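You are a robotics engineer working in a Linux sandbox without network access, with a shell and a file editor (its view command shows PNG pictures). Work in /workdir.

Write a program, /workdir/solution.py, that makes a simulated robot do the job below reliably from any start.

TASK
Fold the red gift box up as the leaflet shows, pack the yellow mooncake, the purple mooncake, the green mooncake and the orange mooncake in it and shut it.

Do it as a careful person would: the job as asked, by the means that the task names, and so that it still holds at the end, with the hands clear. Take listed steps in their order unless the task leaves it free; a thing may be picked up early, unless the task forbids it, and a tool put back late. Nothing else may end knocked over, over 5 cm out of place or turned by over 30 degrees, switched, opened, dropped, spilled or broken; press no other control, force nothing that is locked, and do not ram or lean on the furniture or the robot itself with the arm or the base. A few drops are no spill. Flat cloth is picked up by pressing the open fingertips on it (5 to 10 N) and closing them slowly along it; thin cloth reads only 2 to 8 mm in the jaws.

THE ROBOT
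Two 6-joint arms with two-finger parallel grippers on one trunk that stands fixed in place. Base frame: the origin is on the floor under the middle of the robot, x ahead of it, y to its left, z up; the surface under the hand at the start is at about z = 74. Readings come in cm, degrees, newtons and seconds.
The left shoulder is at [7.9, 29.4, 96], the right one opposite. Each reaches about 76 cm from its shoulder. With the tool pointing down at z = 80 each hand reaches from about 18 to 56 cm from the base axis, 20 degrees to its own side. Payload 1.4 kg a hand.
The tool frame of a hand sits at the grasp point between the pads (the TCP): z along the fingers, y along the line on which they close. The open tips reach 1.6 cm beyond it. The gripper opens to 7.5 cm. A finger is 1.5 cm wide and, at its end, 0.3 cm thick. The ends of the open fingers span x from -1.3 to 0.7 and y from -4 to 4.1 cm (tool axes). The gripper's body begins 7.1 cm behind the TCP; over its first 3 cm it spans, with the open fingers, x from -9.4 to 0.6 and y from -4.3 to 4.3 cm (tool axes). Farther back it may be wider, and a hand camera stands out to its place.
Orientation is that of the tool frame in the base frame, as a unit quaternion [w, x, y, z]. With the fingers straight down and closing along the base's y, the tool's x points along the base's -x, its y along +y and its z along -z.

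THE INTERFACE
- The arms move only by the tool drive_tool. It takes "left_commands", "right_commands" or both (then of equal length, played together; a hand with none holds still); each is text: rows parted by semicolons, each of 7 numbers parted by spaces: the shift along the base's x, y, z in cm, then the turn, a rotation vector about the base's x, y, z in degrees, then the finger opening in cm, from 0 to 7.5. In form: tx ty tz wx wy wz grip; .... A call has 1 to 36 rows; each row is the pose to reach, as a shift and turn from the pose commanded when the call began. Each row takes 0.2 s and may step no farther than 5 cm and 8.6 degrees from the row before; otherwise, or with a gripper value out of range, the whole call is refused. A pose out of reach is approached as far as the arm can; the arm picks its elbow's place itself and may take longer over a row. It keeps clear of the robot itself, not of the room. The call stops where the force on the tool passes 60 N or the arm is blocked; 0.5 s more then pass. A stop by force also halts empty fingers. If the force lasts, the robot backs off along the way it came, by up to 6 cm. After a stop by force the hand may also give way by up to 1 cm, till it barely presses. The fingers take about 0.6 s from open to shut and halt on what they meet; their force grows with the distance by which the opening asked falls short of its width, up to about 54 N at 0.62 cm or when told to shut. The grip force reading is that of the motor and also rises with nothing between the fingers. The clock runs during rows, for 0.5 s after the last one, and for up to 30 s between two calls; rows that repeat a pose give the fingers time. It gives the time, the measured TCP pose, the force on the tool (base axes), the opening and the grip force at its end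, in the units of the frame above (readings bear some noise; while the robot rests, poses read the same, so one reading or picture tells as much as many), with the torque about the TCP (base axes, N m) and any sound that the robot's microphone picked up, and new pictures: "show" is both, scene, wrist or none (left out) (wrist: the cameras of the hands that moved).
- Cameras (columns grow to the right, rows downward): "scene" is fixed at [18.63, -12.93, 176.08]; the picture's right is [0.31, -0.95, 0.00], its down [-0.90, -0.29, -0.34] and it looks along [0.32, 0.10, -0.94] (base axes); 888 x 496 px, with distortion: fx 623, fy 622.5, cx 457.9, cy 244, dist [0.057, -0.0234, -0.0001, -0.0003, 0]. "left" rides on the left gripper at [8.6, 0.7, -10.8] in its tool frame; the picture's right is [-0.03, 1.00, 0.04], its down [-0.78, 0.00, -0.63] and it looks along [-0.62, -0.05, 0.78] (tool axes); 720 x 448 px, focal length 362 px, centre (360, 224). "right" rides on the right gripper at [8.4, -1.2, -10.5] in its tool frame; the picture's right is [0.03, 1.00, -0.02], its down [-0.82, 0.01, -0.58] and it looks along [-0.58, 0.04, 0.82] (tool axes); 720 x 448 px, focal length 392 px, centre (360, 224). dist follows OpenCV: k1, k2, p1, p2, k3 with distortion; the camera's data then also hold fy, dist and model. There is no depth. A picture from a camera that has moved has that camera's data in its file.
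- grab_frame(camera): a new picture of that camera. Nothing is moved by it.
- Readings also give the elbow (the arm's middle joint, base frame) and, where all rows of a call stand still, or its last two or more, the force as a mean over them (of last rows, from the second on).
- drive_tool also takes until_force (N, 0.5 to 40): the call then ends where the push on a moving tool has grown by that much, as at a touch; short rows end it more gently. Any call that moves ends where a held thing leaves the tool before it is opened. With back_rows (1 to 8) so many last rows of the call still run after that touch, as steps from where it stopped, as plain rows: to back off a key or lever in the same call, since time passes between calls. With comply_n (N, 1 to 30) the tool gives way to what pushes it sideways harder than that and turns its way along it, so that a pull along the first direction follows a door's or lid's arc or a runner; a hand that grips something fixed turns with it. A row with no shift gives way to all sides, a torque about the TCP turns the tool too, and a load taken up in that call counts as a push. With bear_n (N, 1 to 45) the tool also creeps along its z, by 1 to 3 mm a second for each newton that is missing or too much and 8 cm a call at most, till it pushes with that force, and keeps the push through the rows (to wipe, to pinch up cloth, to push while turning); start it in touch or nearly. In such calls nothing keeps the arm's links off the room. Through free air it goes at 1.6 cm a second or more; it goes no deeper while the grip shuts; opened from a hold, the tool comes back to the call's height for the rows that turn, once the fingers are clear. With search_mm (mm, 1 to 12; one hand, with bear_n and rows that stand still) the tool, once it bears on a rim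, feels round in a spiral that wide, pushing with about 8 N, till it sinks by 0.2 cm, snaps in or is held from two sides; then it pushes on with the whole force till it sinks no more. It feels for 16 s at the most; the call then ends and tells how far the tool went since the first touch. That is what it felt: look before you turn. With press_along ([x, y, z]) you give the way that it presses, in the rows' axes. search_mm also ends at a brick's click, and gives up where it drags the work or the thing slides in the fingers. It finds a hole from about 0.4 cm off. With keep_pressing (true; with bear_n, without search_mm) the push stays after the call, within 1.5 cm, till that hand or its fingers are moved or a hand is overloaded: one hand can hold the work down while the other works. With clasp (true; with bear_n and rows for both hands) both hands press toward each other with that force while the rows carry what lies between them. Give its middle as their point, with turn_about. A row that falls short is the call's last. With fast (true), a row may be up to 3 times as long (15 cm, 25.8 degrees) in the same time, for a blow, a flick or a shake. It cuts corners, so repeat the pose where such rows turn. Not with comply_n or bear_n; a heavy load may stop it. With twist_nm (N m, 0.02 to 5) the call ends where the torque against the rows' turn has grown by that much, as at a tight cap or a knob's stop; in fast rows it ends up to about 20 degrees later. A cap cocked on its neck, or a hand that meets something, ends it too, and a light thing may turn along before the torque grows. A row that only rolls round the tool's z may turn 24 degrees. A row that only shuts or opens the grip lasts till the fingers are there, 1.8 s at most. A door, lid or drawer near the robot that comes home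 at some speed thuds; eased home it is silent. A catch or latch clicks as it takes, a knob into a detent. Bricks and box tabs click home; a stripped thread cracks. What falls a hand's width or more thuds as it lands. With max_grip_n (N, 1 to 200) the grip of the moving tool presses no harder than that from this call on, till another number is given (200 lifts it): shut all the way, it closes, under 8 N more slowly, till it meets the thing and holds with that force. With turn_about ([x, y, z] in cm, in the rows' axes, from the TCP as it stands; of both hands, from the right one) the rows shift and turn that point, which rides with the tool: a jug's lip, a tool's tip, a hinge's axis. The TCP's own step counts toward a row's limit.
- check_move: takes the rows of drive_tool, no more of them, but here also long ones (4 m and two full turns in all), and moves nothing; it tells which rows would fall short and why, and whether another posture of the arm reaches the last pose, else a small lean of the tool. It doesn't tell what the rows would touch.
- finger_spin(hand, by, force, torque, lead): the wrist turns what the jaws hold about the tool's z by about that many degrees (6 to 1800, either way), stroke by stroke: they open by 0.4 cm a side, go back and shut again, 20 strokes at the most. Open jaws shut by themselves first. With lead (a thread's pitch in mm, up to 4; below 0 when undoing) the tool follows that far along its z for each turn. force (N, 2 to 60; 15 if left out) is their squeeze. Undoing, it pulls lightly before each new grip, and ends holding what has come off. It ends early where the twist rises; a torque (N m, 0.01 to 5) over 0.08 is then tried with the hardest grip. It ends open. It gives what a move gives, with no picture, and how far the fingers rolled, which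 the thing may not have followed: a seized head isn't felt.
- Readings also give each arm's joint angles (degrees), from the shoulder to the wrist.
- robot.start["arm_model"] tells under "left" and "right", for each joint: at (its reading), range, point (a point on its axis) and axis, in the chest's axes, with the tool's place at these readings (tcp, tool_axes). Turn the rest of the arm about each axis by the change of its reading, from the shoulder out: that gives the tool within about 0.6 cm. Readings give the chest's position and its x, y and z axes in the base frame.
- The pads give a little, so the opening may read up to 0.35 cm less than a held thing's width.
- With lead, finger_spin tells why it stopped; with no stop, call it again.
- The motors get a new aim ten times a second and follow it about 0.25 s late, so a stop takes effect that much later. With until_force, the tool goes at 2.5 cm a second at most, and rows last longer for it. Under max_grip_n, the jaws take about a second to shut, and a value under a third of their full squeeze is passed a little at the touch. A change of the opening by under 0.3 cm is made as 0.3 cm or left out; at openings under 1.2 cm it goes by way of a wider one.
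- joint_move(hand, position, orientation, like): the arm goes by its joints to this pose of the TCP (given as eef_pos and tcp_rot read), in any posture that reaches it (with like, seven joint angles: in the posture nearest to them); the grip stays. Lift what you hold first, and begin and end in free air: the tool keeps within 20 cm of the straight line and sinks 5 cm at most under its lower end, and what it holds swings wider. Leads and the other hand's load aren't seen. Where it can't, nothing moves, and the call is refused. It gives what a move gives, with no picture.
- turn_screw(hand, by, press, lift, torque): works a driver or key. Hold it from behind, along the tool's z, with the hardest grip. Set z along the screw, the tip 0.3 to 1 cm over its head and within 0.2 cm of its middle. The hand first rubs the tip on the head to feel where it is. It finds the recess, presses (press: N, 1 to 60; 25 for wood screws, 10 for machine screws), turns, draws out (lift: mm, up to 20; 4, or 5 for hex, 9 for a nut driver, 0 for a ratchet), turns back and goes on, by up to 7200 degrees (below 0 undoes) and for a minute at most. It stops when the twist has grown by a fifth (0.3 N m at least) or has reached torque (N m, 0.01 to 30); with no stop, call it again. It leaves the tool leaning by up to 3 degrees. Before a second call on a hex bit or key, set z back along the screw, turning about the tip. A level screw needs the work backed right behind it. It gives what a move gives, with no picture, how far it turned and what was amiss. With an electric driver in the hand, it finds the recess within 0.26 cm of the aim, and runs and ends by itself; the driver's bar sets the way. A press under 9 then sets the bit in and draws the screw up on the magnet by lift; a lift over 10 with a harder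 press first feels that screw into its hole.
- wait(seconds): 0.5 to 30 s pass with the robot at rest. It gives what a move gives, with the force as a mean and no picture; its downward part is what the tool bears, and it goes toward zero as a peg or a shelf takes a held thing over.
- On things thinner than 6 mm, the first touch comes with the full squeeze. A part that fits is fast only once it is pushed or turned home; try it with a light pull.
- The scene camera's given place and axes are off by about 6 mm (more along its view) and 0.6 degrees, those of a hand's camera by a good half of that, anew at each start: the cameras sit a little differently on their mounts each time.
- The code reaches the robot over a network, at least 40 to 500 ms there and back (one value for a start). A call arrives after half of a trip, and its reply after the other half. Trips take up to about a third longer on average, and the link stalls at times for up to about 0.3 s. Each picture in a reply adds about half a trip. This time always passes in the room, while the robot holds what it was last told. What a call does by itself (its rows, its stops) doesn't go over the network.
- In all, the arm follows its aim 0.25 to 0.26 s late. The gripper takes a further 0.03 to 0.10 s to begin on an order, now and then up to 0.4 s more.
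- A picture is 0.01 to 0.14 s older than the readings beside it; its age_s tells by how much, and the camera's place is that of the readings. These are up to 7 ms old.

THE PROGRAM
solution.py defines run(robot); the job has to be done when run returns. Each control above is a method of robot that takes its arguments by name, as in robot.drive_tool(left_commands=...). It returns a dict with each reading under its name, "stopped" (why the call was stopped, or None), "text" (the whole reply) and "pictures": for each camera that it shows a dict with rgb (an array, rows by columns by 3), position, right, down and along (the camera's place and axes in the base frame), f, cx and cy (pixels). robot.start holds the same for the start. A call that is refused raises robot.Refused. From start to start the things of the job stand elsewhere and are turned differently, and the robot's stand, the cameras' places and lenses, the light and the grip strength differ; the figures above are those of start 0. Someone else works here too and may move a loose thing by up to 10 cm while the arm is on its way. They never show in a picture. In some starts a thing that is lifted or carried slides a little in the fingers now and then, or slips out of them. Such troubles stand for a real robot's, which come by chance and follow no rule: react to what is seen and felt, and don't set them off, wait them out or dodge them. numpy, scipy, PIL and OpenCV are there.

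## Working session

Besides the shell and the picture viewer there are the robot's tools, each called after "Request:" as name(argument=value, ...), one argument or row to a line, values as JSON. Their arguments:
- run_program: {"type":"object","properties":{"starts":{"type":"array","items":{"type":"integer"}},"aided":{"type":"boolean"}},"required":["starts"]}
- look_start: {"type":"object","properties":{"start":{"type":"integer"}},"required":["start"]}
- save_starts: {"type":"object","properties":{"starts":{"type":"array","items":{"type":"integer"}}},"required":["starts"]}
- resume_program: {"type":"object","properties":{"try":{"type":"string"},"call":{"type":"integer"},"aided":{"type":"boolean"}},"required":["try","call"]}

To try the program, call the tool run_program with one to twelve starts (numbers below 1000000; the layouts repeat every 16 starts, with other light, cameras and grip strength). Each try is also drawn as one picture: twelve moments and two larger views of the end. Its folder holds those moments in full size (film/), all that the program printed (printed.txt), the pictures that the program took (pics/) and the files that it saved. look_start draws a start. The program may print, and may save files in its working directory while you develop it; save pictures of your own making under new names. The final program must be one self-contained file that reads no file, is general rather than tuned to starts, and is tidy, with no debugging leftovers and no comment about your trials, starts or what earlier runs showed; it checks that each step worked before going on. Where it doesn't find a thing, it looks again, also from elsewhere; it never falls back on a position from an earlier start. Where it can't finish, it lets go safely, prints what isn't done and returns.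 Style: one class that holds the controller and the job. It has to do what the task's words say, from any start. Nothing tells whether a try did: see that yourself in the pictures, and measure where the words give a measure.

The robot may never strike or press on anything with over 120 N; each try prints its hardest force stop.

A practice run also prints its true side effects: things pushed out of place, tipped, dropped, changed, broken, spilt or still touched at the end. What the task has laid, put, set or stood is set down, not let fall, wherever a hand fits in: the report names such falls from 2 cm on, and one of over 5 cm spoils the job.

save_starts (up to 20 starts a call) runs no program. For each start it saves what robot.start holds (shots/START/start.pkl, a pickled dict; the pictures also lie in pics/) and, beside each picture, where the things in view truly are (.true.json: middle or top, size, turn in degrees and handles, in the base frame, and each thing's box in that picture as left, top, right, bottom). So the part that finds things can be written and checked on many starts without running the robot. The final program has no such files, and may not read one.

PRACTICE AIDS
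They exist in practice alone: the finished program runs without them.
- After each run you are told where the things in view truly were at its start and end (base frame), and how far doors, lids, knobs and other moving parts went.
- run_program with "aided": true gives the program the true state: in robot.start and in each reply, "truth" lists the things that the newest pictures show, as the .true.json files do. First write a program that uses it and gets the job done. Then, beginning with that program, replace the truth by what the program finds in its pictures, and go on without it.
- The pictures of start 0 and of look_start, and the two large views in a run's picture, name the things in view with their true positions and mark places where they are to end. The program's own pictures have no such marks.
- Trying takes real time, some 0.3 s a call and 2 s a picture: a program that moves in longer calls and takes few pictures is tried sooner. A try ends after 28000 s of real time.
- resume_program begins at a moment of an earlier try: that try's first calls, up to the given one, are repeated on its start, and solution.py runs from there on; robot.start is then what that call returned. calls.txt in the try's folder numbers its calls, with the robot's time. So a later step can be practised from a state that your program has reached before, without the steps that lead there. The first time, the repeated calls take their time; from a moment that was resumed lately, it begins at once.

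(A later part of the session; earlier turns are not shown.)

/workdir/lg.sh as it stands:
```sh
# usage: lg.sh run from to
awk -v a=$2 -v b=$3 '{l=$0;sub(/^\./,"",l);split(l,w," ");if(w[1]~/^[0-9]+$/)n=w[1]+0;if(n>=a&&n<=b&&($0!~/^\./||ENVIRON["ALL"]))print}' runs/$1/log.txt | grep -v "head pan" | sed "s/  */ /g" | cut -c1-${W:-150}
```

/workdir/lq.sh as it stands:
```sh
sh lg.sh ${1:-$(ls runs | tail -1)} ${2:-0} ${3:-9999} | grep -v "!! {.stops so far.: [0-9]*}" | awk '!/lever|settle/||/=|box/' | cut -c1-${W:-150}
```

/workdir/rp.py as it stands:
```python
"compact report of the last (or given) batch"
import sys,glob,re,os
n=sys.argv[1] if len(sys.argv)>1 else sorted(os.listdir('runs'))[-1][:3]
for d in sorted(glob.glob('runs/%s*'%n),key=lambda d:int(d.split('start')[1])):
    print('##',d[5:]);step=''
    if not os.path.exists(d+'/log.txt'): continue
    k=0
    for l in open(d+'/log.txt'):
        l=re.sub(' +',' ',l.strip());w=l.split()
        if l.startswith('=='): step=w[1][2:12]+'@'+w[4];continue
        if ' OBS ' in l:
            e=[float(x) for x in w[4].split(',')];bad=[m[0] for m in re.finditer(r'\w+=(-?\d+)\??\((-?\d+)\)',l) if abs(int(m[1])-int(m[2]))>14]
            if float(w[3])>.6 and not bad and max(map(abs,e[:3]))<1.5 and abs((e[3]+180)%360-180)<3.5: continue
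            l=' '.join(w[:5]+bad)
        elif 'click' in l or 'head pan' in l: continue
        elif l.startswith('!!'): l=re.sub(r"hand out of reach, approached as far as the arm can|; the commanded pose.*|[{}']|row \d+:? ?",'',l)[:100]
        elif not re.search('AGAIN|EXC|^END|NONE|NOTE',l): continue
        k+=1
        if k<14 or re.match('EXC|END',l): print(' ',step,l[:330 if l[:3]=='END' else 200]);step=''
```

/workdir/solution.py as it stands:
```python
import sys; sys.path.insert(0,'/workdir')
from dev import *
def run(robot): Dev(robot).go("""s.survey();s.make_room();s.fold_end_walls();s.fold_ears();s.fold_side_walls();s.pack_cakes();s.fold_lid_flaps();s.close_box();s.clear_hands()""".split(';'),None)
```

```bash
cd /workdir; python3 rp.py 158 | grep -v "MEAS.*NONE\|stops so far\|held thing left" | cut -c1-260 | head -70
```

```text
## 158_start200
  survey()@0 16 OBS r 0.60 -0.3,-0.1,0.4,-1.0
  fold_end_w@175 NOTE 252 the right hand has missed the card
   NOTE refind 258
   -- fold the back wall 266 AGAIN1
   NOTE 302 the right hand has missed the card
   NOTE refind 308
   -- fold the back wall 316 AGAIN2
   NOTE 346 the right hand has missed the card
   EXC Unfinished('I could not fold the back wall') [('fold_end_walls', 2002), ('bend', 1938), ('until', 92), ('until', 1919)]
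   END 498 t1061 box(46.8 -3.8 73.8 2 t0) yel(23.2 -68.2 74.9 114 t0) gre(-6.8 -62.4 74.9 -22 t0) ora(4.3 -59.7 74.9 1 t0) rlw=42 rbe=28 lid=-32 bw=32 liw=28 pur(11.6 -70.9 74.9 -173 t0)
## 158_start201
  fold_side_@447 502 OBS rs 0.84 0.4,0.3,0.1,-0.1 llw=30?(0)
  fold_lid_f@757 808 OBS ls 0.83 0.4,0.1,0.1,-0.4 llw=111?(94)
   814 OBS ls 0.79 0.3,0.1,0.1,-0.3 llw=111?(94)
  clear_hand@926 END 930 t1560 box(46.3 0.0 73.5 -1 t0) yel[-2.1 3.4 1.3] pur[3.5 -3.6 1.3] gre[-2.1 -3.5 1.3] ora[3.4 3.5 1.3] lwt=93 liw=86 low=90 lfe=90 lbe=90 fw=90 bw=91 llw=94 lid=91 row=90 riw=90 rfe=90 rwt=89 rbe=90 rlw=95 tf=88
## 158_start205
  clear_hand@889 END 893 t1468 box(44.7 -0.8 75.1 -3 t0) yel[3.5 -3.6 1.4] pur[3.5 3.5 1.4] gre[-1.8 -3.9 1.4] ora[-1.9 3.9 1.4] rfe=90 row=90 rwt=90 liw=86 fw=89 lbe=90 lwt=94 riw=89 low=90 llw=100 lfe=90 bw=91 lid=91 tf=88 rbe=90 rlw=96
## 158_start206
  fold_side_@473 527 OBS rs 0.79 0.3,0.5,-0.1,0.9 llw=26?(0)
   551 OBS rs 0.89 0.4,0.1,-0.1,0.2 llw=26?(7)
  clear_hand@937 END 941 t1662 box(43.6 0.0 73.6 -1 t0) yel[-2.6 3.8 1.5] pur[3.2 3.9 1.5] gre[3.3 -3.4 1.5] ora[-2.4 -3.7 1.5] lfe=90 low=90 lwt=94 rfe=90 fw=90 liw=86 lbe=90 row=90 rwt=91 bw=91 riw=88 llw=96 lid=92 rbe=90 rlw=96 tf=88
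## 158_start208
  fold_side_@433 485 OBS rs 0.81 0.1,0.2,-0.2,0.4 llw=29?(4)
  close_box(@861 NOTE 892 the right hand is held up
   NOTE refind 898
   903 OBS lrs 0.55 -12.9,-0.5,-0.1,-0.0 lid=60(20) tf=43(67) llw=30(87)
   -- tuck the lid in 906 AGAIN1
   EXC Unfinished('I could not tuck the lid in') [('close_box', 2092), ('until', 92), ('until', 1919)]
   END 1040 t1954 box(36.2 6.8 74.2 -2 t0) yel[-2.9 0.4 1.3] pur[-3.5 -6.3 1.3] gre[3.1 3.4 1.3] ora[2.3 -6.2 1.3] rfe=90 row=90 rwt=88 riw=92 fw=90 lfe=90 low=90 rbe=90 lwt=94 liw=86 lbe=90 bw=91 llw=86 lid=20 rlw=97 tf=67
## 158_start211
  clear_hand@888 END 893 t1707 box(42.9 0.7 75.0 -1 t0) yel[3.4 3.8 1.5] pur[-2.1 -3.8 1.5] gre[-2.2 3.7 1.5] ora[3.5 -3.5 1.5] fw=89 rfe=90 row=90 rwt=91 riw=88 lfe=90 rbe=90 bw=91 low=90 lwt=94 liw=86 rlw=97 lbe=90 llw=98 lid=92 tf=88
## 158_start212
  clear_hand@951 END 955 t1718 box(44.9 -0.3 73.3 0 t0) yel[3.6 3.6 1.3] pur[-1.8 -3.6 1.3] gre[3.5 -3.4 1.3] ora[-1.7 3.6 1.3] rfe=90 row=90 rwt=94 riw=86 fw=89 lfe=90 low=90 rbe=90 lwt=88 liw=91 lbe=90 bw=91 llw=97 lid=91 rlw=97 tf=88
## 158_start215
  fold_side_@534 583 OBS rs 0.79 0.1,0.0,0.0,-0.2 llw=27?(0)
   610 OBS rs 0.84 -0.2,-0.3,-0.1,0.5 llw=27?(7)
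   620 OBS rs 0.87 -0.1,-0.1,0.1,0.7 llw=27?(7)
  clear_hand@1010 END 1014 t2116 box(44.2 0.8 75.0 -1 t0) yel[-2.5 4.0 1.3] pur[3.3 -3.2 1.3] gre[-2.5 -3.7 1.3] ora[3.3 3.9 1.3] liw=86 lwt=94 low=90 lfe=90 lbe=90 rfe=90 riw=89 rwt=90 fw=89 bw=91 llw=98 lid=92 row=90 rbe=90 rlw=98 tf=88
## 158_start216
  survey()@0 3 OBS l 0.57 0.1,-0.0,0.0,-0.8
   5 OBS l 0.60 0.4,0.1,0.1,-0.9
   14 OBS r 0.59 -0.1,-0.2,0.1,-1.1
  fold_end_w@174 NOTE 259 the right hand has missed the card
   NOTE refind 265
   -- fold the back wall 273 AGAIN1
   !! hardest press of base, trunk or arm so far: 32 N
   !! hardest press of base, trunk or arm so far: 32 N
   NOTE 310 the right hand has missed the card
   !! hardest press of base, trunk or arm so far: 32 N
   !! hardest press of base, trunk or arm so far: 32 N
   !! hardest press of base, trunk or arm so far: 32 N
  clear_hand@1128 END 1132 t2145 box(43.8 -2.4 73.8 -2 t0) yel[3.6 3.4 1.4] pur[3.6 -3.4 1.4] gre[-1.6 3.1 1.4] ora[-1.6 -3.6 1.4] rlw=98 lfe=90 lwt=93 low=90 lid=91 liw=86 rbe=90 tf=88 bw=91 fw=89 row=90 lbe=90 llw=98 rwt=78 riw=101 rfe=90
## 158_start221
  clear_hand@939 END 943 t1630 box(43.5 -3.7 75.1 -4 t0) yel[3.4 -3.4 1.4] pur[3.5 3.6 1.4] gre[-2.0 -3.2 1.4] ora[-2.0 3.7 1.4] rfe=90 row=90 fw=89 rwt=94 low=90 riw=86 lwt=91 lbe=90 liw=88 rbe=90 lfe=90 bw=91 llw=96 lid=91 tf=88 rlw=96
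```

```bash
cd /workdir; W=170 sh lq.sh 158_start208 858 960 | head -110
```

```text
 858 travel r -7.1,16.7,23.2 e 0.0,-0.3,0.7 w7.5 lid=-1
 860 OBS rs 0.88 0.2,0.0,-0.1,-0.3 fw=89 bw=89 tf=68 lfe=90 lbe=90 llw=97(89) low=89 lwt=87 liw=93 rfe=90 rbe=90 rlw=99 row=89 rwt=87 riw=93 0.5s
 861 let_go l -3.1,9.2,11.5 e 0.4,-0.2,0.5 w2.6 box(44.5 2.9 74.2 1 t0) lwt=86
== s.close_box() from call 861 t 1617.2
-- tuck the lid in 861 
 864 OBS rs 0.86 0.1,0.0,-0.1,-0.3 fw=89 bw=89 tf=68 lfe=90 lbe=90 llw=94(89) low=89 lwt=87 liw=93 rfe=90 rbe=90 rlw=99 row=89 rwt=87 riw=93 0.3s
 866 hold_rim l -3.5,9.1,7.8 e -0.2,-0.1,-0.0 w4.0 
 871 hold_rim l -3.7,9.1,6.5 e -0.4,-0.1,-0.4 w4.0 lwt=89
 874 OBS rs 0.86 0.1,0.0,-0.1,-0.2 fw=89 bw=89 tf=68 lfe=90 lbe=90 llw=91 low=89 lwt=86 liw=93 rfe=90 rbe=90 rlw=99 row=89 rwt=87 riw=93 0.2s
 875 travel r 6.7,0.3,21.5 e 0.1,-0.1,-0.2 w5.0 LIM3 lwt=95 liw=86
 876 shut_lid r 6.6,-1.1,20.0 e 0.2,-0.2,-0.3 w5.0 LIM3 lid=2
 877 steer l -3.8,9.0,6.4 e -0.5,-0.1,-0.5 w4.0 
 878 steer r 6.6,-1.3,20.0 e 0.3,-0.4,-0.2 w5.0 LIM3 
 879 steer l -3.8,9.0,6.5 e -0.5,-0.2,-0.4 w4.0 
 880 steer r 4.3,-1.0,19.1 e -0.2,-0.0,-0.6 w5.0 LIM3 lid=11 tf=69
 881 steer l -3.8,9.0,6.4 e -0.5,-0.1,-0.5 w4.0 
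 882 steer r 2.9,-0.9,19.0 e 0.1,0.1,-0.0 w5.0 LIM3 lid=13
 883 steer l -3.8,9.0,6.4 e -0.5,-0.1,-0.5 w4.0 
 884 steer r 0.9,-0.8,18.0 e -0.2,0.2,-0.1 w5.0 LIM3 tf=79
 885 steer l -3.7,9.0,6.5 e -0.4,-0.1,-0.4 w4.0 
 886 steer r -0.2,-0.8,17.4 e 0.2,0.2,0.4 w5.0 lid=19
 887 steer l -3.7,9.0,6.5 e -0.4,-0.1,-0.4 w4.0 
 888 steer r -1.8,-0.8,16.4 e -0.0,0.2,0.7 w5.0 lid=28 tf=72
 889 steer l -3.8,9.0,6.4 e -0.5,-0.1,-0.5 w4.0 
 890 steer r -2.2,-0.9,15.4 e 0.7,0.1,1.1 w5.0 llw=91 lid=32 tf=79
 891 steer l -3.8,9.0,6.4 e -0.5,-0.2,-0.5 w4.0 
 892 steer r -2.3,-1.0,14.8 e 1.6,0.0,1.8 w5.0 tf=91
NOTE 892 the right hand is held up
 893 let_go l -3.5,11.7,12.7 e 0.3,0.0,0.1 w4.0 box(43.7 4.0 74.2 2 t0) llw=87 lid=37 tf=86
 894 travel l -11.1,31.0,23.3 e 0.1,-0.2,0.3 w7.5 bw=91
 895 let_go r -3.6,-0.8,22.3 e 0.2,-0.1,0.3 w5.0 box(43.0 4.0 74.2 2 t0) lid=20 tf=67
 896 travel r -12.4,36.8,23.0 e -0.3,0.0,-0.1 w7.5 LIM34 
NOTE refind 898
 903 OBS lrs 0.88 0.1,-0.1,-0.1,-0.0 fw=89 bw=91 lid=20 tf=66 lfe=90 lbe=90 llw=89 low=89 lwt=86(94) liw=93(86) rfe=90 rbe=90 rlw=97 row=89 rwt=87 riw=93 1.3s
 903 OBS lrs 0.55 -12.9,-0.5,-0.1,-0.0 fw=89 bw=97 lid=60(20) tf=43(67) lfe=90 lbe=90 llw=30(87) low=89 lwt=86(94) liw=93(86) rfe=90 rbe=90 rlw=99? row=89 rwt=87 riw=93 1
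 906 OBS ls 0.85 0.2,-0.0,-0.1,-0.0 fw=89 bw=92 lid=20 tf=66 lfe=90 lbe=90 llw=89 low=89 lwt=86(94) liw=93(86) rfe=90 rbe=90 rlw=98 row=89 rwt=87 riw=93 0.0s
-- tuck the lid in 906 AGAIN1
 909 OBS rs 0.87 0.4,-0.2,-0.1,-0.2 fw=89 bw=90 lid=22 tf=68 lfe=90 lbe=90 llw=88 low=89 lwt=86(94) liw=93(86) rfe=90 rbe=90 rlw=99? row=89 rwt=87 riw=93 0.2s
 911 hold_rim l -3.6,9.1,7.8 e -0.3,-0.1,0.0 w4.0 
 916 hold_rim l -3.4,9.1,6.5 e -0.1,-0.1,-0.4 w4.0 
 919 OBS rs 0.85 0.4,-0.2,-0.1,-0.3 fw=89 bw=90 lid=22 tf=68 lfe=90 lbe=90 llw=86? low=89 lwt=86(95) liw=93(86) rfe=90 rbe=90 rlw=101?(98) row=89 rwt=87 riw=93 0.3s
 920 travel r 1.4,-0.1,19.7 e 0.0,-0.1,-0.1 w5.0 LIM34 
 921 shut_lid r 1.1,-0.6,18.1 e -0.0,0.3,-0.2 w5.0 tf=70
 922 steer l -3.4,9.2,6.5 e -0.1,-0.0,-0.4 w4.0 
 923 steer r 0.2,-0.6,16.9 e -0.9,0.4,-1.2 w5.0 lid=25 tf=80
 924 steer l -3.6,9.2,6.4 e -0.2,-0.1,-0.5 w4.0 
 925 steer r 0.0,-0.7,17.5 e -0.1,0.3,0.1 w5.0 tf=73
 926 steer l -3.6,9.2,6.4 e -0.3,-0.0,-0.5 w4.0 
 927 steer r -0.7,-0.7,16.9 e 0.0,0.3,0.1 w5.0 llw=90 lid=28 tf=75
 928 steer l -3.6,9.2,6.4 e -0.3,-0.0,-0.5 w4.0 
 929 steer r -1.2,-0.8,16.2 e 0.3,0.2,0.1 w5.0 lid=30 tf=80
 930 steer l -3.5,9.2,6.5 e -0.1,-0.0,-0.4 w4.0 
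 931 steer r -1.7,-1.0,15.5 e 0.4,-0.0,0.3 w5.0 tf=86
 932 steer l -3.5,9.2,6.5 e -0.1,-0.0,-0.4 w4.0 
 933 steer r -1.8,-1.1,15.3 e 1.0,-0.1,0.9 w5.0 tf=88
 934 steer l -3.4,9.2,6.5 e -0.0,-0.0,-0.4 w4.0 
 935 steer r -1.9,-1.1,14.9 e 1.4,-0.1,1.3 w5.0 tf=94
 936 steer l -3.5,9.2,6.5 e -0.1,-0.1,-0.4 w4.0 
 937 steer r -2.0,-1.2,14.6 e 1.9,-0.2,1.7 w5.0 tf=100
NOTE 937 the right hand is held up
 938 let_go l -4.6,12.5,10.8 e -1.2,0.5,-1.9 w4.0 box(41.7 8.7 76.1 4 t11) pur[-1.9 -3.9 0.6] gre[3.5 3.3 2.0] ora[3.4 -3.9 0.6] tf=110
 939 travel l -9.4,30.4,23.3 e 0.0,-0.1,0.3 w7.5 box(40.6 5.3 74.2 1 t0) yel[-2.3 2.6 1.3] pur[-3.0 -6.2 1.3] gre[3.5 3.6 1.3] ora[3.1 -4.7 1.3] llw=86 lid=35 tf=101
 940 let_go r -4.7,-1.2,21.8 e -0.0,-0.2,0.2 w5.0 lid=20 tf=67
NOTE refind 943
 948 OBS lrs 0.87 0.2,-0.1,-0.1,0.2 fw=89 bw=92 lid=20 tf=66 lfe=90 lbe=90 llw=88 low=89 lwt=86(94) liw=93(86) rfe=90 rbe=90 rlw=97 row=89 rwt=87 riw=93 1.3s
 948 OBS lrs 0.59 -12.8,-0.2,-0.1,-0.1 fw=89 bw=96 lid=62(20) tf=41(67) lfe=90 lbe=90 llw=38(86) low=89 lwt=86(94) liw=93(86) rfe=90 rbe=90 rlw=101?(98) row=89 rwt=87 riw
 951 OBS ls 0.84 0.2,-0.0,-0.1,0.2 fw=89 bw=92 lid=20 tf=67 lfe=90 lbe=90 llw=88 low=89 lwt=86(94) liw=93(86) rfe=90 rbe=90 rlw=97 row=89 rwt=87 riw=93 0.0s
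-- tuck the lid in 951 AGAIN2
 954 OBS rs 0.86 0.4,-0.1,-0.1,-0.0 fw=89 bw=90 lid=21 tf=68 lfe=90 lbe=90 llw=85 low=89 lwt=86(94) liw=93(86) rfe=90 rbe=90 rlw=99? row=89 rwt=87 riw=93 0.3s
 956 hold_rim l -3.5,9.1,7.8 e -0.2,-0.1,0.0 w4.0 
```

```bash
cd /workdir; for r in 208 201 212; do grep -A14 "^-- fold the .* lid wing" runs/158_start$r/log.txt | grep -c . >/dev/null; echo "## $r"; grep "fold_wing\|follow.*lw=" runs/158_start$r/log.txt | awk '$1>700' | cut -c1-110; done; grep -n "LID_Y\|^WING\|^FLOOR\|^EAR_Y" src/a_head.py | head
```

```text
## 208
 810 fold_wing l 5.8,11.6,11.3 e -0.2,-0.2,0.1 w5.2   
 811 follow l 5.0,9.1,11.4 e -0.6,-0.6,0.2 w5.2 F2.6  llw=87
 812 follow l 5.4,8.6,11.4 e -0.2,-0.1,0.2 w5.2 F1.5  llw=95
 813 follow l 5.0,7.3,11.3 e -0.5,-0.2,0.0 w4.6 F1.2  llw=115 lid=-1
 814 follow l 5.3,6.5,11.3 e -0.3,0.1,0.1 w3.0 F1.0  llw=134
 815 fold_wing l 6.2,5.9,11.3 e 0.0,0.2,0.1 w1.3   llw=165 lid=-3
 817 fold_wing l 5.6,14.9,11.4 e 0.1,0.1,0.1 w5.0   llw=98
 850 fold_wing r 5.8,11.6,11.2 e -0.1,-0.1,-0.0 w5.2   
 851 follow r 4.9,9.1,11.3 e -0.7,-0.6,0.0 w5.2 F2.6  rlw=87
 852 follow r 5.4,8.7,11.4 e -0.2,-0.1,0.2 w5.2 F1.5  rlw=94
 853 follow r 5.1,7.4,11.2 e -0.4,-0.0,-0.0 w4.6 F1.3  rlw=114
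 854 follow r 5.2,6.4,11.3 e -0.3,0.0,0.1 w3.0 F1.3  rlw=134
 855 fold_wing r 6.3,6.0,11.3 e 0.2,0.4,0.0 w1.1   lid=-4 rlw=168
 857 fold_wing r 5.6,14.8,11.5 e 0.1,0.0,0.2 w5.0   rlw=98
## 201
 798 fold_wing l 5.7,11.7,11.2 e -0.3,-0.0,-0.0 w5.2   
 799 follow l 5.1,9.3,11.3 e -0.5,-0.5,0.0 w5.2 F2.6  llw=86
 800 follow l 5.3,8.7,11.3 e -0.3,-0.1,0.1 w5.2 F1.9  llw=96
 801 follow l 5.0,7.3,11.4 e -0.4,-0.2,0.1 w4.6 F1.7  llw=115
 802 follow l 5.2,6.7,11.4 e -0.3,0.3,0.1 w3.0 F1.3  llw=128
 803 fold_wing l 6.2,6.1,11.5 e 0.1,0.4,0.2 w1.3   box(46.7 -0.5 73.6 -2 t1) llw=156
 805 fold_wing l 5.6,14.7,11.4 e 0.2,-0.1,0.2 w5.0   llw=94
 844 fold_wing r 5.9,11.7,11.4 e -0.1,-0.1,0.2 w5.2   
 845 follow r 4.6,9.2,11.5 e -1.0,-0.6,0.2 w5.2 F2.6  rlw=86
 846 follow r 5.2,8.8,11.4 e -0.3,-0.0,0.2 w5.2 F1.5  rlw=93
 847 follow r 5.0,7.5,11.3 e -0.5,0.1,0.0 w4.6 F1.4  rlw=111
 848 follow r 5.1,6.5,11.4 e -0.3,0.2,0.2 w3.0 F1.5  rlw=131
 849 fold_wing r 6.3,6.1,11.4 e 0.2,0.4,0.1 w1.1   rlw=162
 851 fold_wing r 5.7,14.8,11.3 e 0.3,0.0,0.1 w5.0   rlw=95
## 212
 830 fold_wing l 5.8,11.6,11.3 e -0.2,-0.1,0.1 w5.2   
 831 follow l 4.9,9.1,11.5 e -0.7,-0.7,0.3 w5.2 F2.6  llw=90
 832 follow l 5.2,8.7,11.3 e -0.4,-0.1,0.1 w5.2 F1.4  llw=96
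 833 follow l 5.0,7.5,11.1 e -0.5,0.1,-0.2 w4.6 F1.1  llw=114
 834 follow l 5.1,6.5,11.1 e -0.4,0.1,-0.2 w3.0 F1.3  llw=134 lid=-2
 835 fold_wing l 6.1,6.2,11.0 e -0.0,0.5,-0.2 w1.3   llw=162
 837 fold_wing l 5.7,14.9,11.3 e 0.2,0.1,0.1 w5.0   llw=97
 872 fold_wing r 5.8,11.5,11.3 e -0.2,-0.3,0.1 w5.2   
 873 follow r 4.8,9.0,11.4 e -0.8,-0.7,0.1 w5.2 F2.6  rlw=90
 874 follow r 5.4,8.6,11.4 e -0.2,-0.2,0.1 w5.2 F1.3  rlw=97
 875 follow r 5.1,7.4,11.0 e -0.4,-0.1,-0.2 w4.6 F1.0  rlw=116
 876 follow r 5.3,6.6,11.0 e -0.2,0.2,-0.2 w3.0 F1.0  rlw=135
 877 fold_wing r 6.2,6.1,11.1 e 0.0,0.4,-0.2 w1.3   rlw=163
 879 fold_wing r 5.9,14.9,11.4 e 0.4,0.2,0.2 w5.0   rlw=97
155:FLOOR_X, FLOOR_Y, WALL = 6.4, 9.8, 6.3
156:EAR_Y, EAR, WALL_TOP, FLAP = 9.5, 6., .7, 13.1
157:LID_Y, LID, WING, TUCK = 8.76, 12.5, 5.35, 5.8
182:    add('lid', 'back wall', (top, 0), X, both([(top, LID_Y), (end, LID_Y)]))
186:    wing = np.array([(13, LID_Y), (13.2, 9.7), (13.9, 10.9), (15.2, 12.3),
187:                     (18.1, LID_Y + WING), (22.6, LID_Y + WING), (24.6, LID_Y)])
193:        add(side + ' lid wing', 'lid', (0, k * LID_Y), k * Y, wing * (1, k))
```

```bash
cd /workdir; awk '$1>=817 && $1<=862 || $1=="."' runs/158_start208/log.txt | grep "llw" | cut -c1-150; grep "^\.8[1-6].*llw" runs/158_start208/log.txt | cut -c1-150; for r in 201 205 206 211 212 215 216 221; do echo "## $r"; grep -v OBS runs/158_start$r/log.txt | sed -n '/fold_lid_flaps/,/hold_rim/p' | grep "llw=" | tail -4 | cut -c1-100; done
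```

```text
 817 fold_wing l 5.6,14.9,11.4 e 0.1,0.1,0.1 w5.0   llw=98
 820 OBS ls 0.84 0.2,0.0,-0.1,-0.6 fw=89 bw=89 tf=67 lfe=90 lbe=90 llw=100? low=89 lwt=87 liw=93 rfe=90 rbe=90 row=89 rwt=87 riw=93 0.2s
 823 OBS ls 0.89 0.2,0.1,-0.1,-0.5 fw=89 bw=89 tf=67 lfe=90 lbe=90 llw=100 low=89 lwt=87 liw=93 rfe=90 rbe=90 row=89 rwt=87 riw=93 0.2s
 827 OBS rs 0.87 0.3,-0.0,-0.1,-0.5 fw=89 bw=89 tf=67 lfe=90 lbe=90 llw=98 low=89 lwt=87 liw=93 rfe=90 rbe=90 row=89 rwt=87 riw=93 0.2s
 830 squeeze l -1.3,9.4,4.0 e 0.2,-0.1,0.1 w0.9   llw=89
 834 OBS rs 0.89 0.3,-0.1,-0.1,-0.6 fw=89 bw=89 tf=67 lfe=90 lbe=90 llw=96(89) low=89 lwt=87 liw=93 rfe=90 rbe=90 row=89 rwt=87 riw=93 0.2s
 848 OBS rs 0.85 0.3,-0.0,-0.1,-0.1 fw=89 bw=90 tf=66? lfe=90 lbe=90 llw=98(88) low=89 lwt=87 liw=93 rfe=90 rbe=90 rlw=57 row=89 rwt=87 riw=93 0.4s
 860 OBS rs 0.88 0.2,0.0,-0.1,-0.3 fw=89 bw=89 tf=68 lfe=90 lbe=90 llw=97(89) low=89 lwt=87 liw=93 rfe=90 rbe=90 rlw=99 row=89 rwt=87 riw=93 0.5s
## 201
 801 follow l 5.0,7.3,11.4 e -0.4,-0.2,0.1 w4.6 F1.7  llw=115
 802 follow l 5.2,6.7,11.4 e -0.3,0.3,0.1 w3.0 F1.3  llw=128
 803 fold_wing l 6.2,6.1,11.5 e 0.1,0.4,0.2 w1.3   box(46.7 -0.5 73.6 -2 t1) llw=156
 805 fold_wing l 5.6,14.7,11.4 e 0.2,-0.1,0.2 w5.0   llw=94
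## 205
 778 follow l 5.0,7.4,11.2 e -0.5,-0.1,-0.0 w4.6 F1.1  llw=115 lid=-1
 779 follow l 5.2,6.4,11.3 e -0.3,0.0,0.0 w3.0 F1.0  llw=135
 780 fold_wing l 6.3,5.9,11.2 e 0.2,0.2,-0.0 w1.2   llw=168 lid=-3
 782 fold_wing l 5.5,14.8,11.4 e 0.0,0.1,0.2 w5.0   llw=100
## 206
 820 follow l 4.8,7.5,11.2 e -0.3,0.0,-0.0 w4.6 F1.0  llw=112
 821 follow l 4.9,6.5,11.3 e -0.2,0.2,0.0 w3.0 F1.0  llw=130
 822 fold_wing l 6.0,5.7,11.3 e 0.2,0.1,0.0 w1.3   llw=163
 824 fold_wing l 5.3,14.8,11.4 e 0.1,0.1,0.2 w5.0   llw=96
## 211
 768 follow l 5.1,7.3,11.3 e -0.2,-0.1,0.1 w4.6 F1.6  llw=116
 769 follow l 5.1,6.4,11.3 e -0.2,0.1,0.0 w2.8 F1.2  llw=136
 770 fold_wing l 6.2,5.7,11.3 e 0.3,0.1,0.1 w1.3   llw=164 lid=-3
 772 fold_wing l 5.6,14.8,11.3 e 0.3,0.0,0.1 w5.0   llw=98
## 212
 833 follow l 5.0,7.5,11.1 e -0.5,0.1,-0.2 w4.6 F1.1  llw=114
 834 follow l 5.1,6.5,11.1 e -0.4,0.1,-0.2 w3.0 F1.3  llw=134 lid=-2
 835 fold_wing l 6.1,6.2,11.0 e -0.0,0.5,-0.2 w1.3   llw=162
 837 fold_wing l 5.7,14.9,11.3 e 0.2,0.1,0.1 w5.0   llw=97
## 215
 892 follow l 4.9,7.3,11.2 e -0.4,-0.1,-0.0 w4.6 F1.2  llw=115 lid=-1
 893 follow l 5.0,6.4,11.3 e -0.2,0.0,0.0 w3.0 F1.0  llw=134
 894 fold_wing l 5.9,5.8,11.3 e 0.0,0.2,0.1 w1.3   llw=163
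 896 fold_wing l 5.5,14.9,11.4 e 0.3,0.1,0.2 w5.0   llw=98
## 216
 998 follow l 4.6,7.4,11.2 e -0.5,-0.1,-0.0 w4.6 F1.1  lid=-1 llw=112
 999 follow l 5.0,6.6,11.1 e -0.1,0.3,-0.1 w3.0 F1.0  llw=131
 1000 fold_wing l 6.2,6.0,11.1 e 0.3,0.4,-0.1 w1.1   llw=165
 1002 fold_wing l 5.2,14.7,11.2 e 0.0,-0.0,-0.0 w5.0   llw=98
## 221
 817 follow l 5.4,7.5,11.3 e -0.3,0.0,0.1 w4.6 F1.2  llw=118
 818 follow l 5.1,6.7,11.2 e -0.5,0.3,-0.1 w3.0 F1.3  llw=132 lid=-2
 819 fold_wing l 6.2,6.0,11.2 e -0.1,0.3,0.0 w1.3   llw=162
 821 fold_wing l 5.9,14.9,11.6 e 0.3,0.2,0.3 w5.0   llw=97
```

```bash
cd /workdir && ls && wc -l src/*.py && cat build.sh go.sh lq.sh st.sh | cut -c1-220
```

```text
__pycache__
build.sh
cal.pkl
col.py
ct.py
dev.py
e1.py
e2.py
e3.py
e4.py
e5.py
ed.py
ev.py
fw.sh
go.sh
gs.py
job.py
leaf.pkl
lg.sh
lg2.sh
lib.py
lq.sh
mont.py
old_d_job.py
old_d_job2.py
pics
pk.py
plan.py
pnp.py
rp.py
runs
shots
sim.py
so.py
solution.py
src
src_096
src_097
src_098
src_099
src_126
src_132
src_137
src_141
src_150
src_154
st.sh
start0
t1.py
t10.py
t11.py
t12.py
t13.py
t14.py
t15.py
t16.py
t17.py
t18.py
t19.py
t2.py
t20.before
t20.py
t21.py
t22.py
t23.py
t24.py
t25.py
t26.py
t27.py
t28.py
t29.py
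t3.py
t30.py
t31.py
t32.py
t33.py
t34.py
t35.py
t36.py
t37.py
t38.py
t39.py
t4.py
t40.py
t41.py
t42.py
t43.py
t44.py
t45.py
t46.py
t47.out
t47.py
t48.py
t49.py
t5.py
t50.py
t51.py
t52.py
t53.py
t6.py
t7.py
t8.py
t9.py
tr.py
v
vis.py
x1.py
x2.py
zm.py
   313 src/a_head.py
   427 src/b_see.py
   253 src/c_move.py
   625 src/d_job.py
   280 src/e_cake.py
   212 src/f_main.py
  2110 total
cd /workdir; cat src/*.py > job.py
# usage: go.sh "step;step" [try call]
cd /workdir; sh build.sh; python3 -c "import job" || exit 1
R=None; [ -n "$2" ] && R="('$2',$3)"
cat > solution.py <<EOT
import sys; sys.path.insert(0,'/workdir')
from dev import *
def run(robot): Dev(robot).go("""$1""".split(';'),$R)
EOT
sh lg.sh ${1:-$(ls runs | tail -1)} ${2:-0} ${3:-9999} | grep -v "!! {.stops so far.: [0-9]*}" | awk '!/lever|settle/||/=|box/' | cut -c1-${W:-150}
S1="s.survey();s.make_room()";S2="s.fold_end_walls()";S3="s.fold_ears()";S4="s.fold_side_walls()";S5="s.pack_cakes()";S6="s.fold_lid_flaps()";S7="s.close_box()"
```

```bash
cd /workdir && cat src/f_main.py
```

```text
    # ------------------------------------------------------------------------ the job

    def until(self, aim, done, action, tries=3):
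        """Repeats an action until its aim is met; after a mishap the hands let go and the box is found anew."""
        mishap = False
        for tries_left in range(tries, -1, -1):
            try:
                if mishap:
                    self.clear_hands()
                    self.refind()
                    self.inspect(self.first, 'back wall')
                if done():
                    return
                if tries_left:
                    mishap = False
                    action()
            except Unfinished as trouble:
                print(f'In trying to {aim}, {trouble}.')
                mishap = True
        raise Unfinished(f'I could not {aim}')

    def clear_hands(self):
        """Sets down and lets go of everything; a hand that is hindered tries again after the other."""
        for hand in ('left', 'right') * 2:
            try:
                if hand in self.carried:
                    self.put(hand, *self.carried[hand][1:])
                if hand not in self.idle:
                    self.let_go(hand)
                self.park(hand)
            except (Unfinished, self.robot.Refused) as trouble:
                print(f'In drawing back, {trouble}.')

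    def release(self):
        for hand in list(self.holding):
            self.let_go(hand)

    def bend(self, panel, least, action):
        self.until('fold the ' + panel, lambda: self.angle(panel) > least, action, 4)

    def elbow_room(self, hand, place, obstacles):
        """The least gap to the leaflet and the walls in the work that a hand has next to do on its side of the box."""
        if self.angle('back wall') < 20:
            ways = [self.on_side_flap(37, 9, 4)]
        elif hand + ' inner wall' not in self.locked:
            ways = [Way(np.array([11, y, 2]), tool(0, 0, 55)) for y in (13, 17.2)]
        else:
            ways = [self.astride_flap(hand, hand + ' lid wing', 0, 0, 6)]
        return min(self.clearance(hand, self.solve(hand, way, place), 0, obstacles)[-1] for way in ways)

    def bench(self, hands=SIDE, depth=19):
        """The place for the box at which above all these hands reach round it, with so much room before the leaflet."""
        def cost(place):
            corners = self.on_table(place[:3] + spots @ turn(Z * place[3])[:, :2].T)[:, 0]
            return (np.sum(((place - (44, 0, place[2], 0)) / (2, 5, 1, 7)) ** 2) + np.linalg.norm(place[:2] - self.state[:2]) / 5
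                    + max(0, self.table_front - 2 - corners.min()) ** 2 / 4 + max(0, corners.max()) ** 2 * 2)

        def cramp(hand, place):
            reach = np.linalg.norm((place[:3] + self.frame(hand, place)[1] @ Y * FLOOR_Y - shoulder(hand))[:2])
            return (np.clip(.5 - self.elbow_room(hand, place, obstacles), 0, None if hand in hands else 4) ** 2
                    + 3 * bool(self.locked) * max(0, 40 - reach) ** 2)

        spots = np.array([(x, k * y) for x, y in ((-8, 10), (depth, 10)) for k in (1, -1)]
                         + [(-2, 24 * k) for hand, k in SIDE.items() if self.angle(hand + ' inner wall') < 10])
        places = [np.array([x, y, self.state[2], heading]) for x in range(61 - depth, 49) for y in range(-16, 17, 2)
                  for heading in range(-12, 13, 3) if abs(heading) < depth / 2]
        obstacles, least, best = self.obstacles('left'), np.inf, None
        for place in sorted(places, key=cost):
            if cost(place) >= least:
                break
            total = cost(place) + sum(cramp(hand, place) for hand in SIDE)
            if total < least:
                least, best = total, place
        return best

    def bring_to(self, place, slide, hand, slack=1):
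        def near(slack):
            return (np.abs(self.state[:4] - place) / slack < (2, 3, 9, 7)).all()

        limits = iter(slack * np.array([1, 1.3, 2, 2.5]))
        self.until('slide the box into reach', lambda: near(next(limits)), lambda: slide(hand, place))

    def recentre(self, hand, slack=1.6):
        self.bring_to(self.bench([hand]), self.slide_tray, self.first, slack)

    def make_room(self):
        for name in CAKE_HUES:
            self.locate(name)
        boxes = self.state[:4].copy(), self.bench()
        for name in sorted(self.cakes, key=lambda name: self.intrusion(self.cakes[name], boxes)):
            self.until(f'move the {name} mooncake aside', lambda: name in self.cleared, lambda: self.set_aside(name, boxes), 4)

    def fold_end_walls(self):
        self.expect()
        self.inspect(self.nearer_hand(self.state), 'back wall')
        if max(map(self.wing_room, SIDE)) < 4:
            place = self.bench(depth=32)
            hand = max(SIDE, key=lambda hand: self.side_room(hand, place))
            self.bring_to(place, self.drag_blank, hand, 2)
        hand = self.first = max(SIDE, key=self.wing_room)
        self.bend('back wall', 25, lambda: self.lift_back_wall(hand))
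        self.bring_to(self.bench([hand], 26), self.slide_blank, hand)
        self.bend('back wall', 50, lambda: self.push_back_wall(hand))
        self.bring_to(self.bench([hand]), self.slide_blank, hand)
        self.release()
        self.bend('front wall', 30, lambda: self.lift_front_wall(max(SIDE, key=self.front_room)))
        self.bend('front wall', 72, lambda: self.fold_front_wall(OTHER[hand]))

    def front_room(self, hand):
        return (self.room(hand, Way(np.array([-11, 4.3, 3]), tool(-90, 32, -35), 7), self.things(), 9)
                + self.side_room(OTHER[hand], None))

    def side_room(self, hand, place):
        return sum(self.room(hand, self.on_side_flap(37, 3.6, 4), self.things(), 9, at) for at in (None, place))

    def wing_room(self, hand):
        ways = [Way(np.array([20, 11, 0]), tool(0, 33, inward), 7) for inward in (5, -48)]
        ways += [self.on_wing(78 * t, 42, 1.8, 0, 95 * t) for t in (0, .5, 1)]
        return sum(self.room(hand, way, self.things(), 9) for way in ways)

    def fold_ears(self):
        for hand in SIDE:
            self.bend_side_flap(hand)
        for hand, slack in ((OTHER[self.first], 1), (self.first, 2)):
            self.recentre(hand, slack)
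            for wall in END:
                self.bend(f'{hand} {wall} ear', 75, lambda: self.fold_ear(hand, wall))

    def fold_side_walls(self):
        for hand in (self.first, OTHER[self.first]):
            self.until(f'lock the {hand} wall', lambda: hand + ' inner wall' in self.locked, lambda: self.fold_side(hand))
        self.let_go(self.first)
        self.slide_box(hand, self.bench())
        self.release()
        self.expect({'lid': 0}, spread=5)
        self.inspect(self.first, 'lid')

    def fold_side(self, hand):
        helper, wall = OTHER[hand], hand + ' outer wall'
        self.expect()
        self.inspect(hand, wall)
        self.recentre(hand, 2.5)
        self.bend(wall, 35, lambda: self.raise_side(hand))
        if hand == self.first and helper in self.holding:
            self.draw_near(helper)
            self.release()
        self.steady(hand, self.hold_wall if self.locked else self.hold_ear, wall)
        self.roll_side(hand)
        if hand == self.first:
            self.let_go(helper)
            self.expect({'back wall': 83}, 1, 3)
            self.inspect(helper, 'front wall')
            self.hold_front(helper, 0)
        self.latch(hand)
        if hand == self.first:
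            self.let_go(helper)
            self.move(hand, Way(push=-18 * Z))

    def latch(self, hand):
        if not self.seat_tabs(hand):
            self.let_go(hand, 7.5)
            self.move(hand, Way(self.tip(hand)[0] + 5 * Z))
            self.expect({f'{hand} {name}': angle for name, angle in zip(SIDE_WALL, (52, 36, 70))})
            raise Unfinished(f'the tabs of the {hand} wall did not click')
        angles = dict(zip([f'{hand} {name}' for name in (*SIDE_WALL, 'front ear', 'back ear')] + ['front wall'],
                          (89.6, 87, 93, 89.6, 89.6, 88)))
        self.locked |= set(angles)
        self.expect(angles, 1, 1)

    def pack_cakes(self):
        for end, side in ((1, 1), (1, -1), (-1, 1), (-1, -1)):
            name = max((name for name in CAKE_HUES if name not in self.packed),
                       key=lambda name: side * np.sign(self.cakes[name][1]) * 50 + end * self.cakes[name][0])
            self.until(f'pack the {name} mooncake', lambda: name in self.packed, lambda: self.pack(name, end, side), 5)

    def fold_lid_flaps(self):
        self.bend('tuck flap', 48, lambda: self.twist('left', 'tuck flap', 116))
        for hand in SIDE:
            self.bend(hand + ' lid wing', 86, lambda: self.fold_wing(hand))
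        self.release()

    def close_box(self):
        def hand():
            return 'left' if self.state[3] > self.state[1] else 'right'

        def attempt():
            if self.angle('lid') > 20:
                self.open_lid(hand())
                self.release()
            self.fold_lid_flaps()
            self.shut_lid(hand())

        self.until('tuck the lid in', lambda: min(map(self.angle, ('lid', 'tuck flap'))) > 72, attempt, 4)
        self.until('press the lid home', lambda: self.lid_home, lambda: self.press_lid(hand()), 2)

    def run(self):
        steps = {'find the blank': self.survey, 'find the mooncakes and make room': self.make_room,
                 'stand the front and back walls up': self.fold_end_walls, 'turn the ears in': self.fold_ears,
                 'roll the side walls over': self.fold_side_walls, 'pack the mooncakes': self.pack_cakes,
                 'fold the wings and the tuck': self.fold_lid_flaps, 'shut the lid': self.close_box}
        try:
            for aim, step in list(steps.items()):
                step()
                del steps[aim]
        except (Unfinished, self.robot.Refused) as trouble:
            print(f'Stopped, as {trouble}. Not done: {"; ".join(steps)}.')
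        self.clear_hands()


def run(robot):
    GiftBoxJob(robot).run()
```

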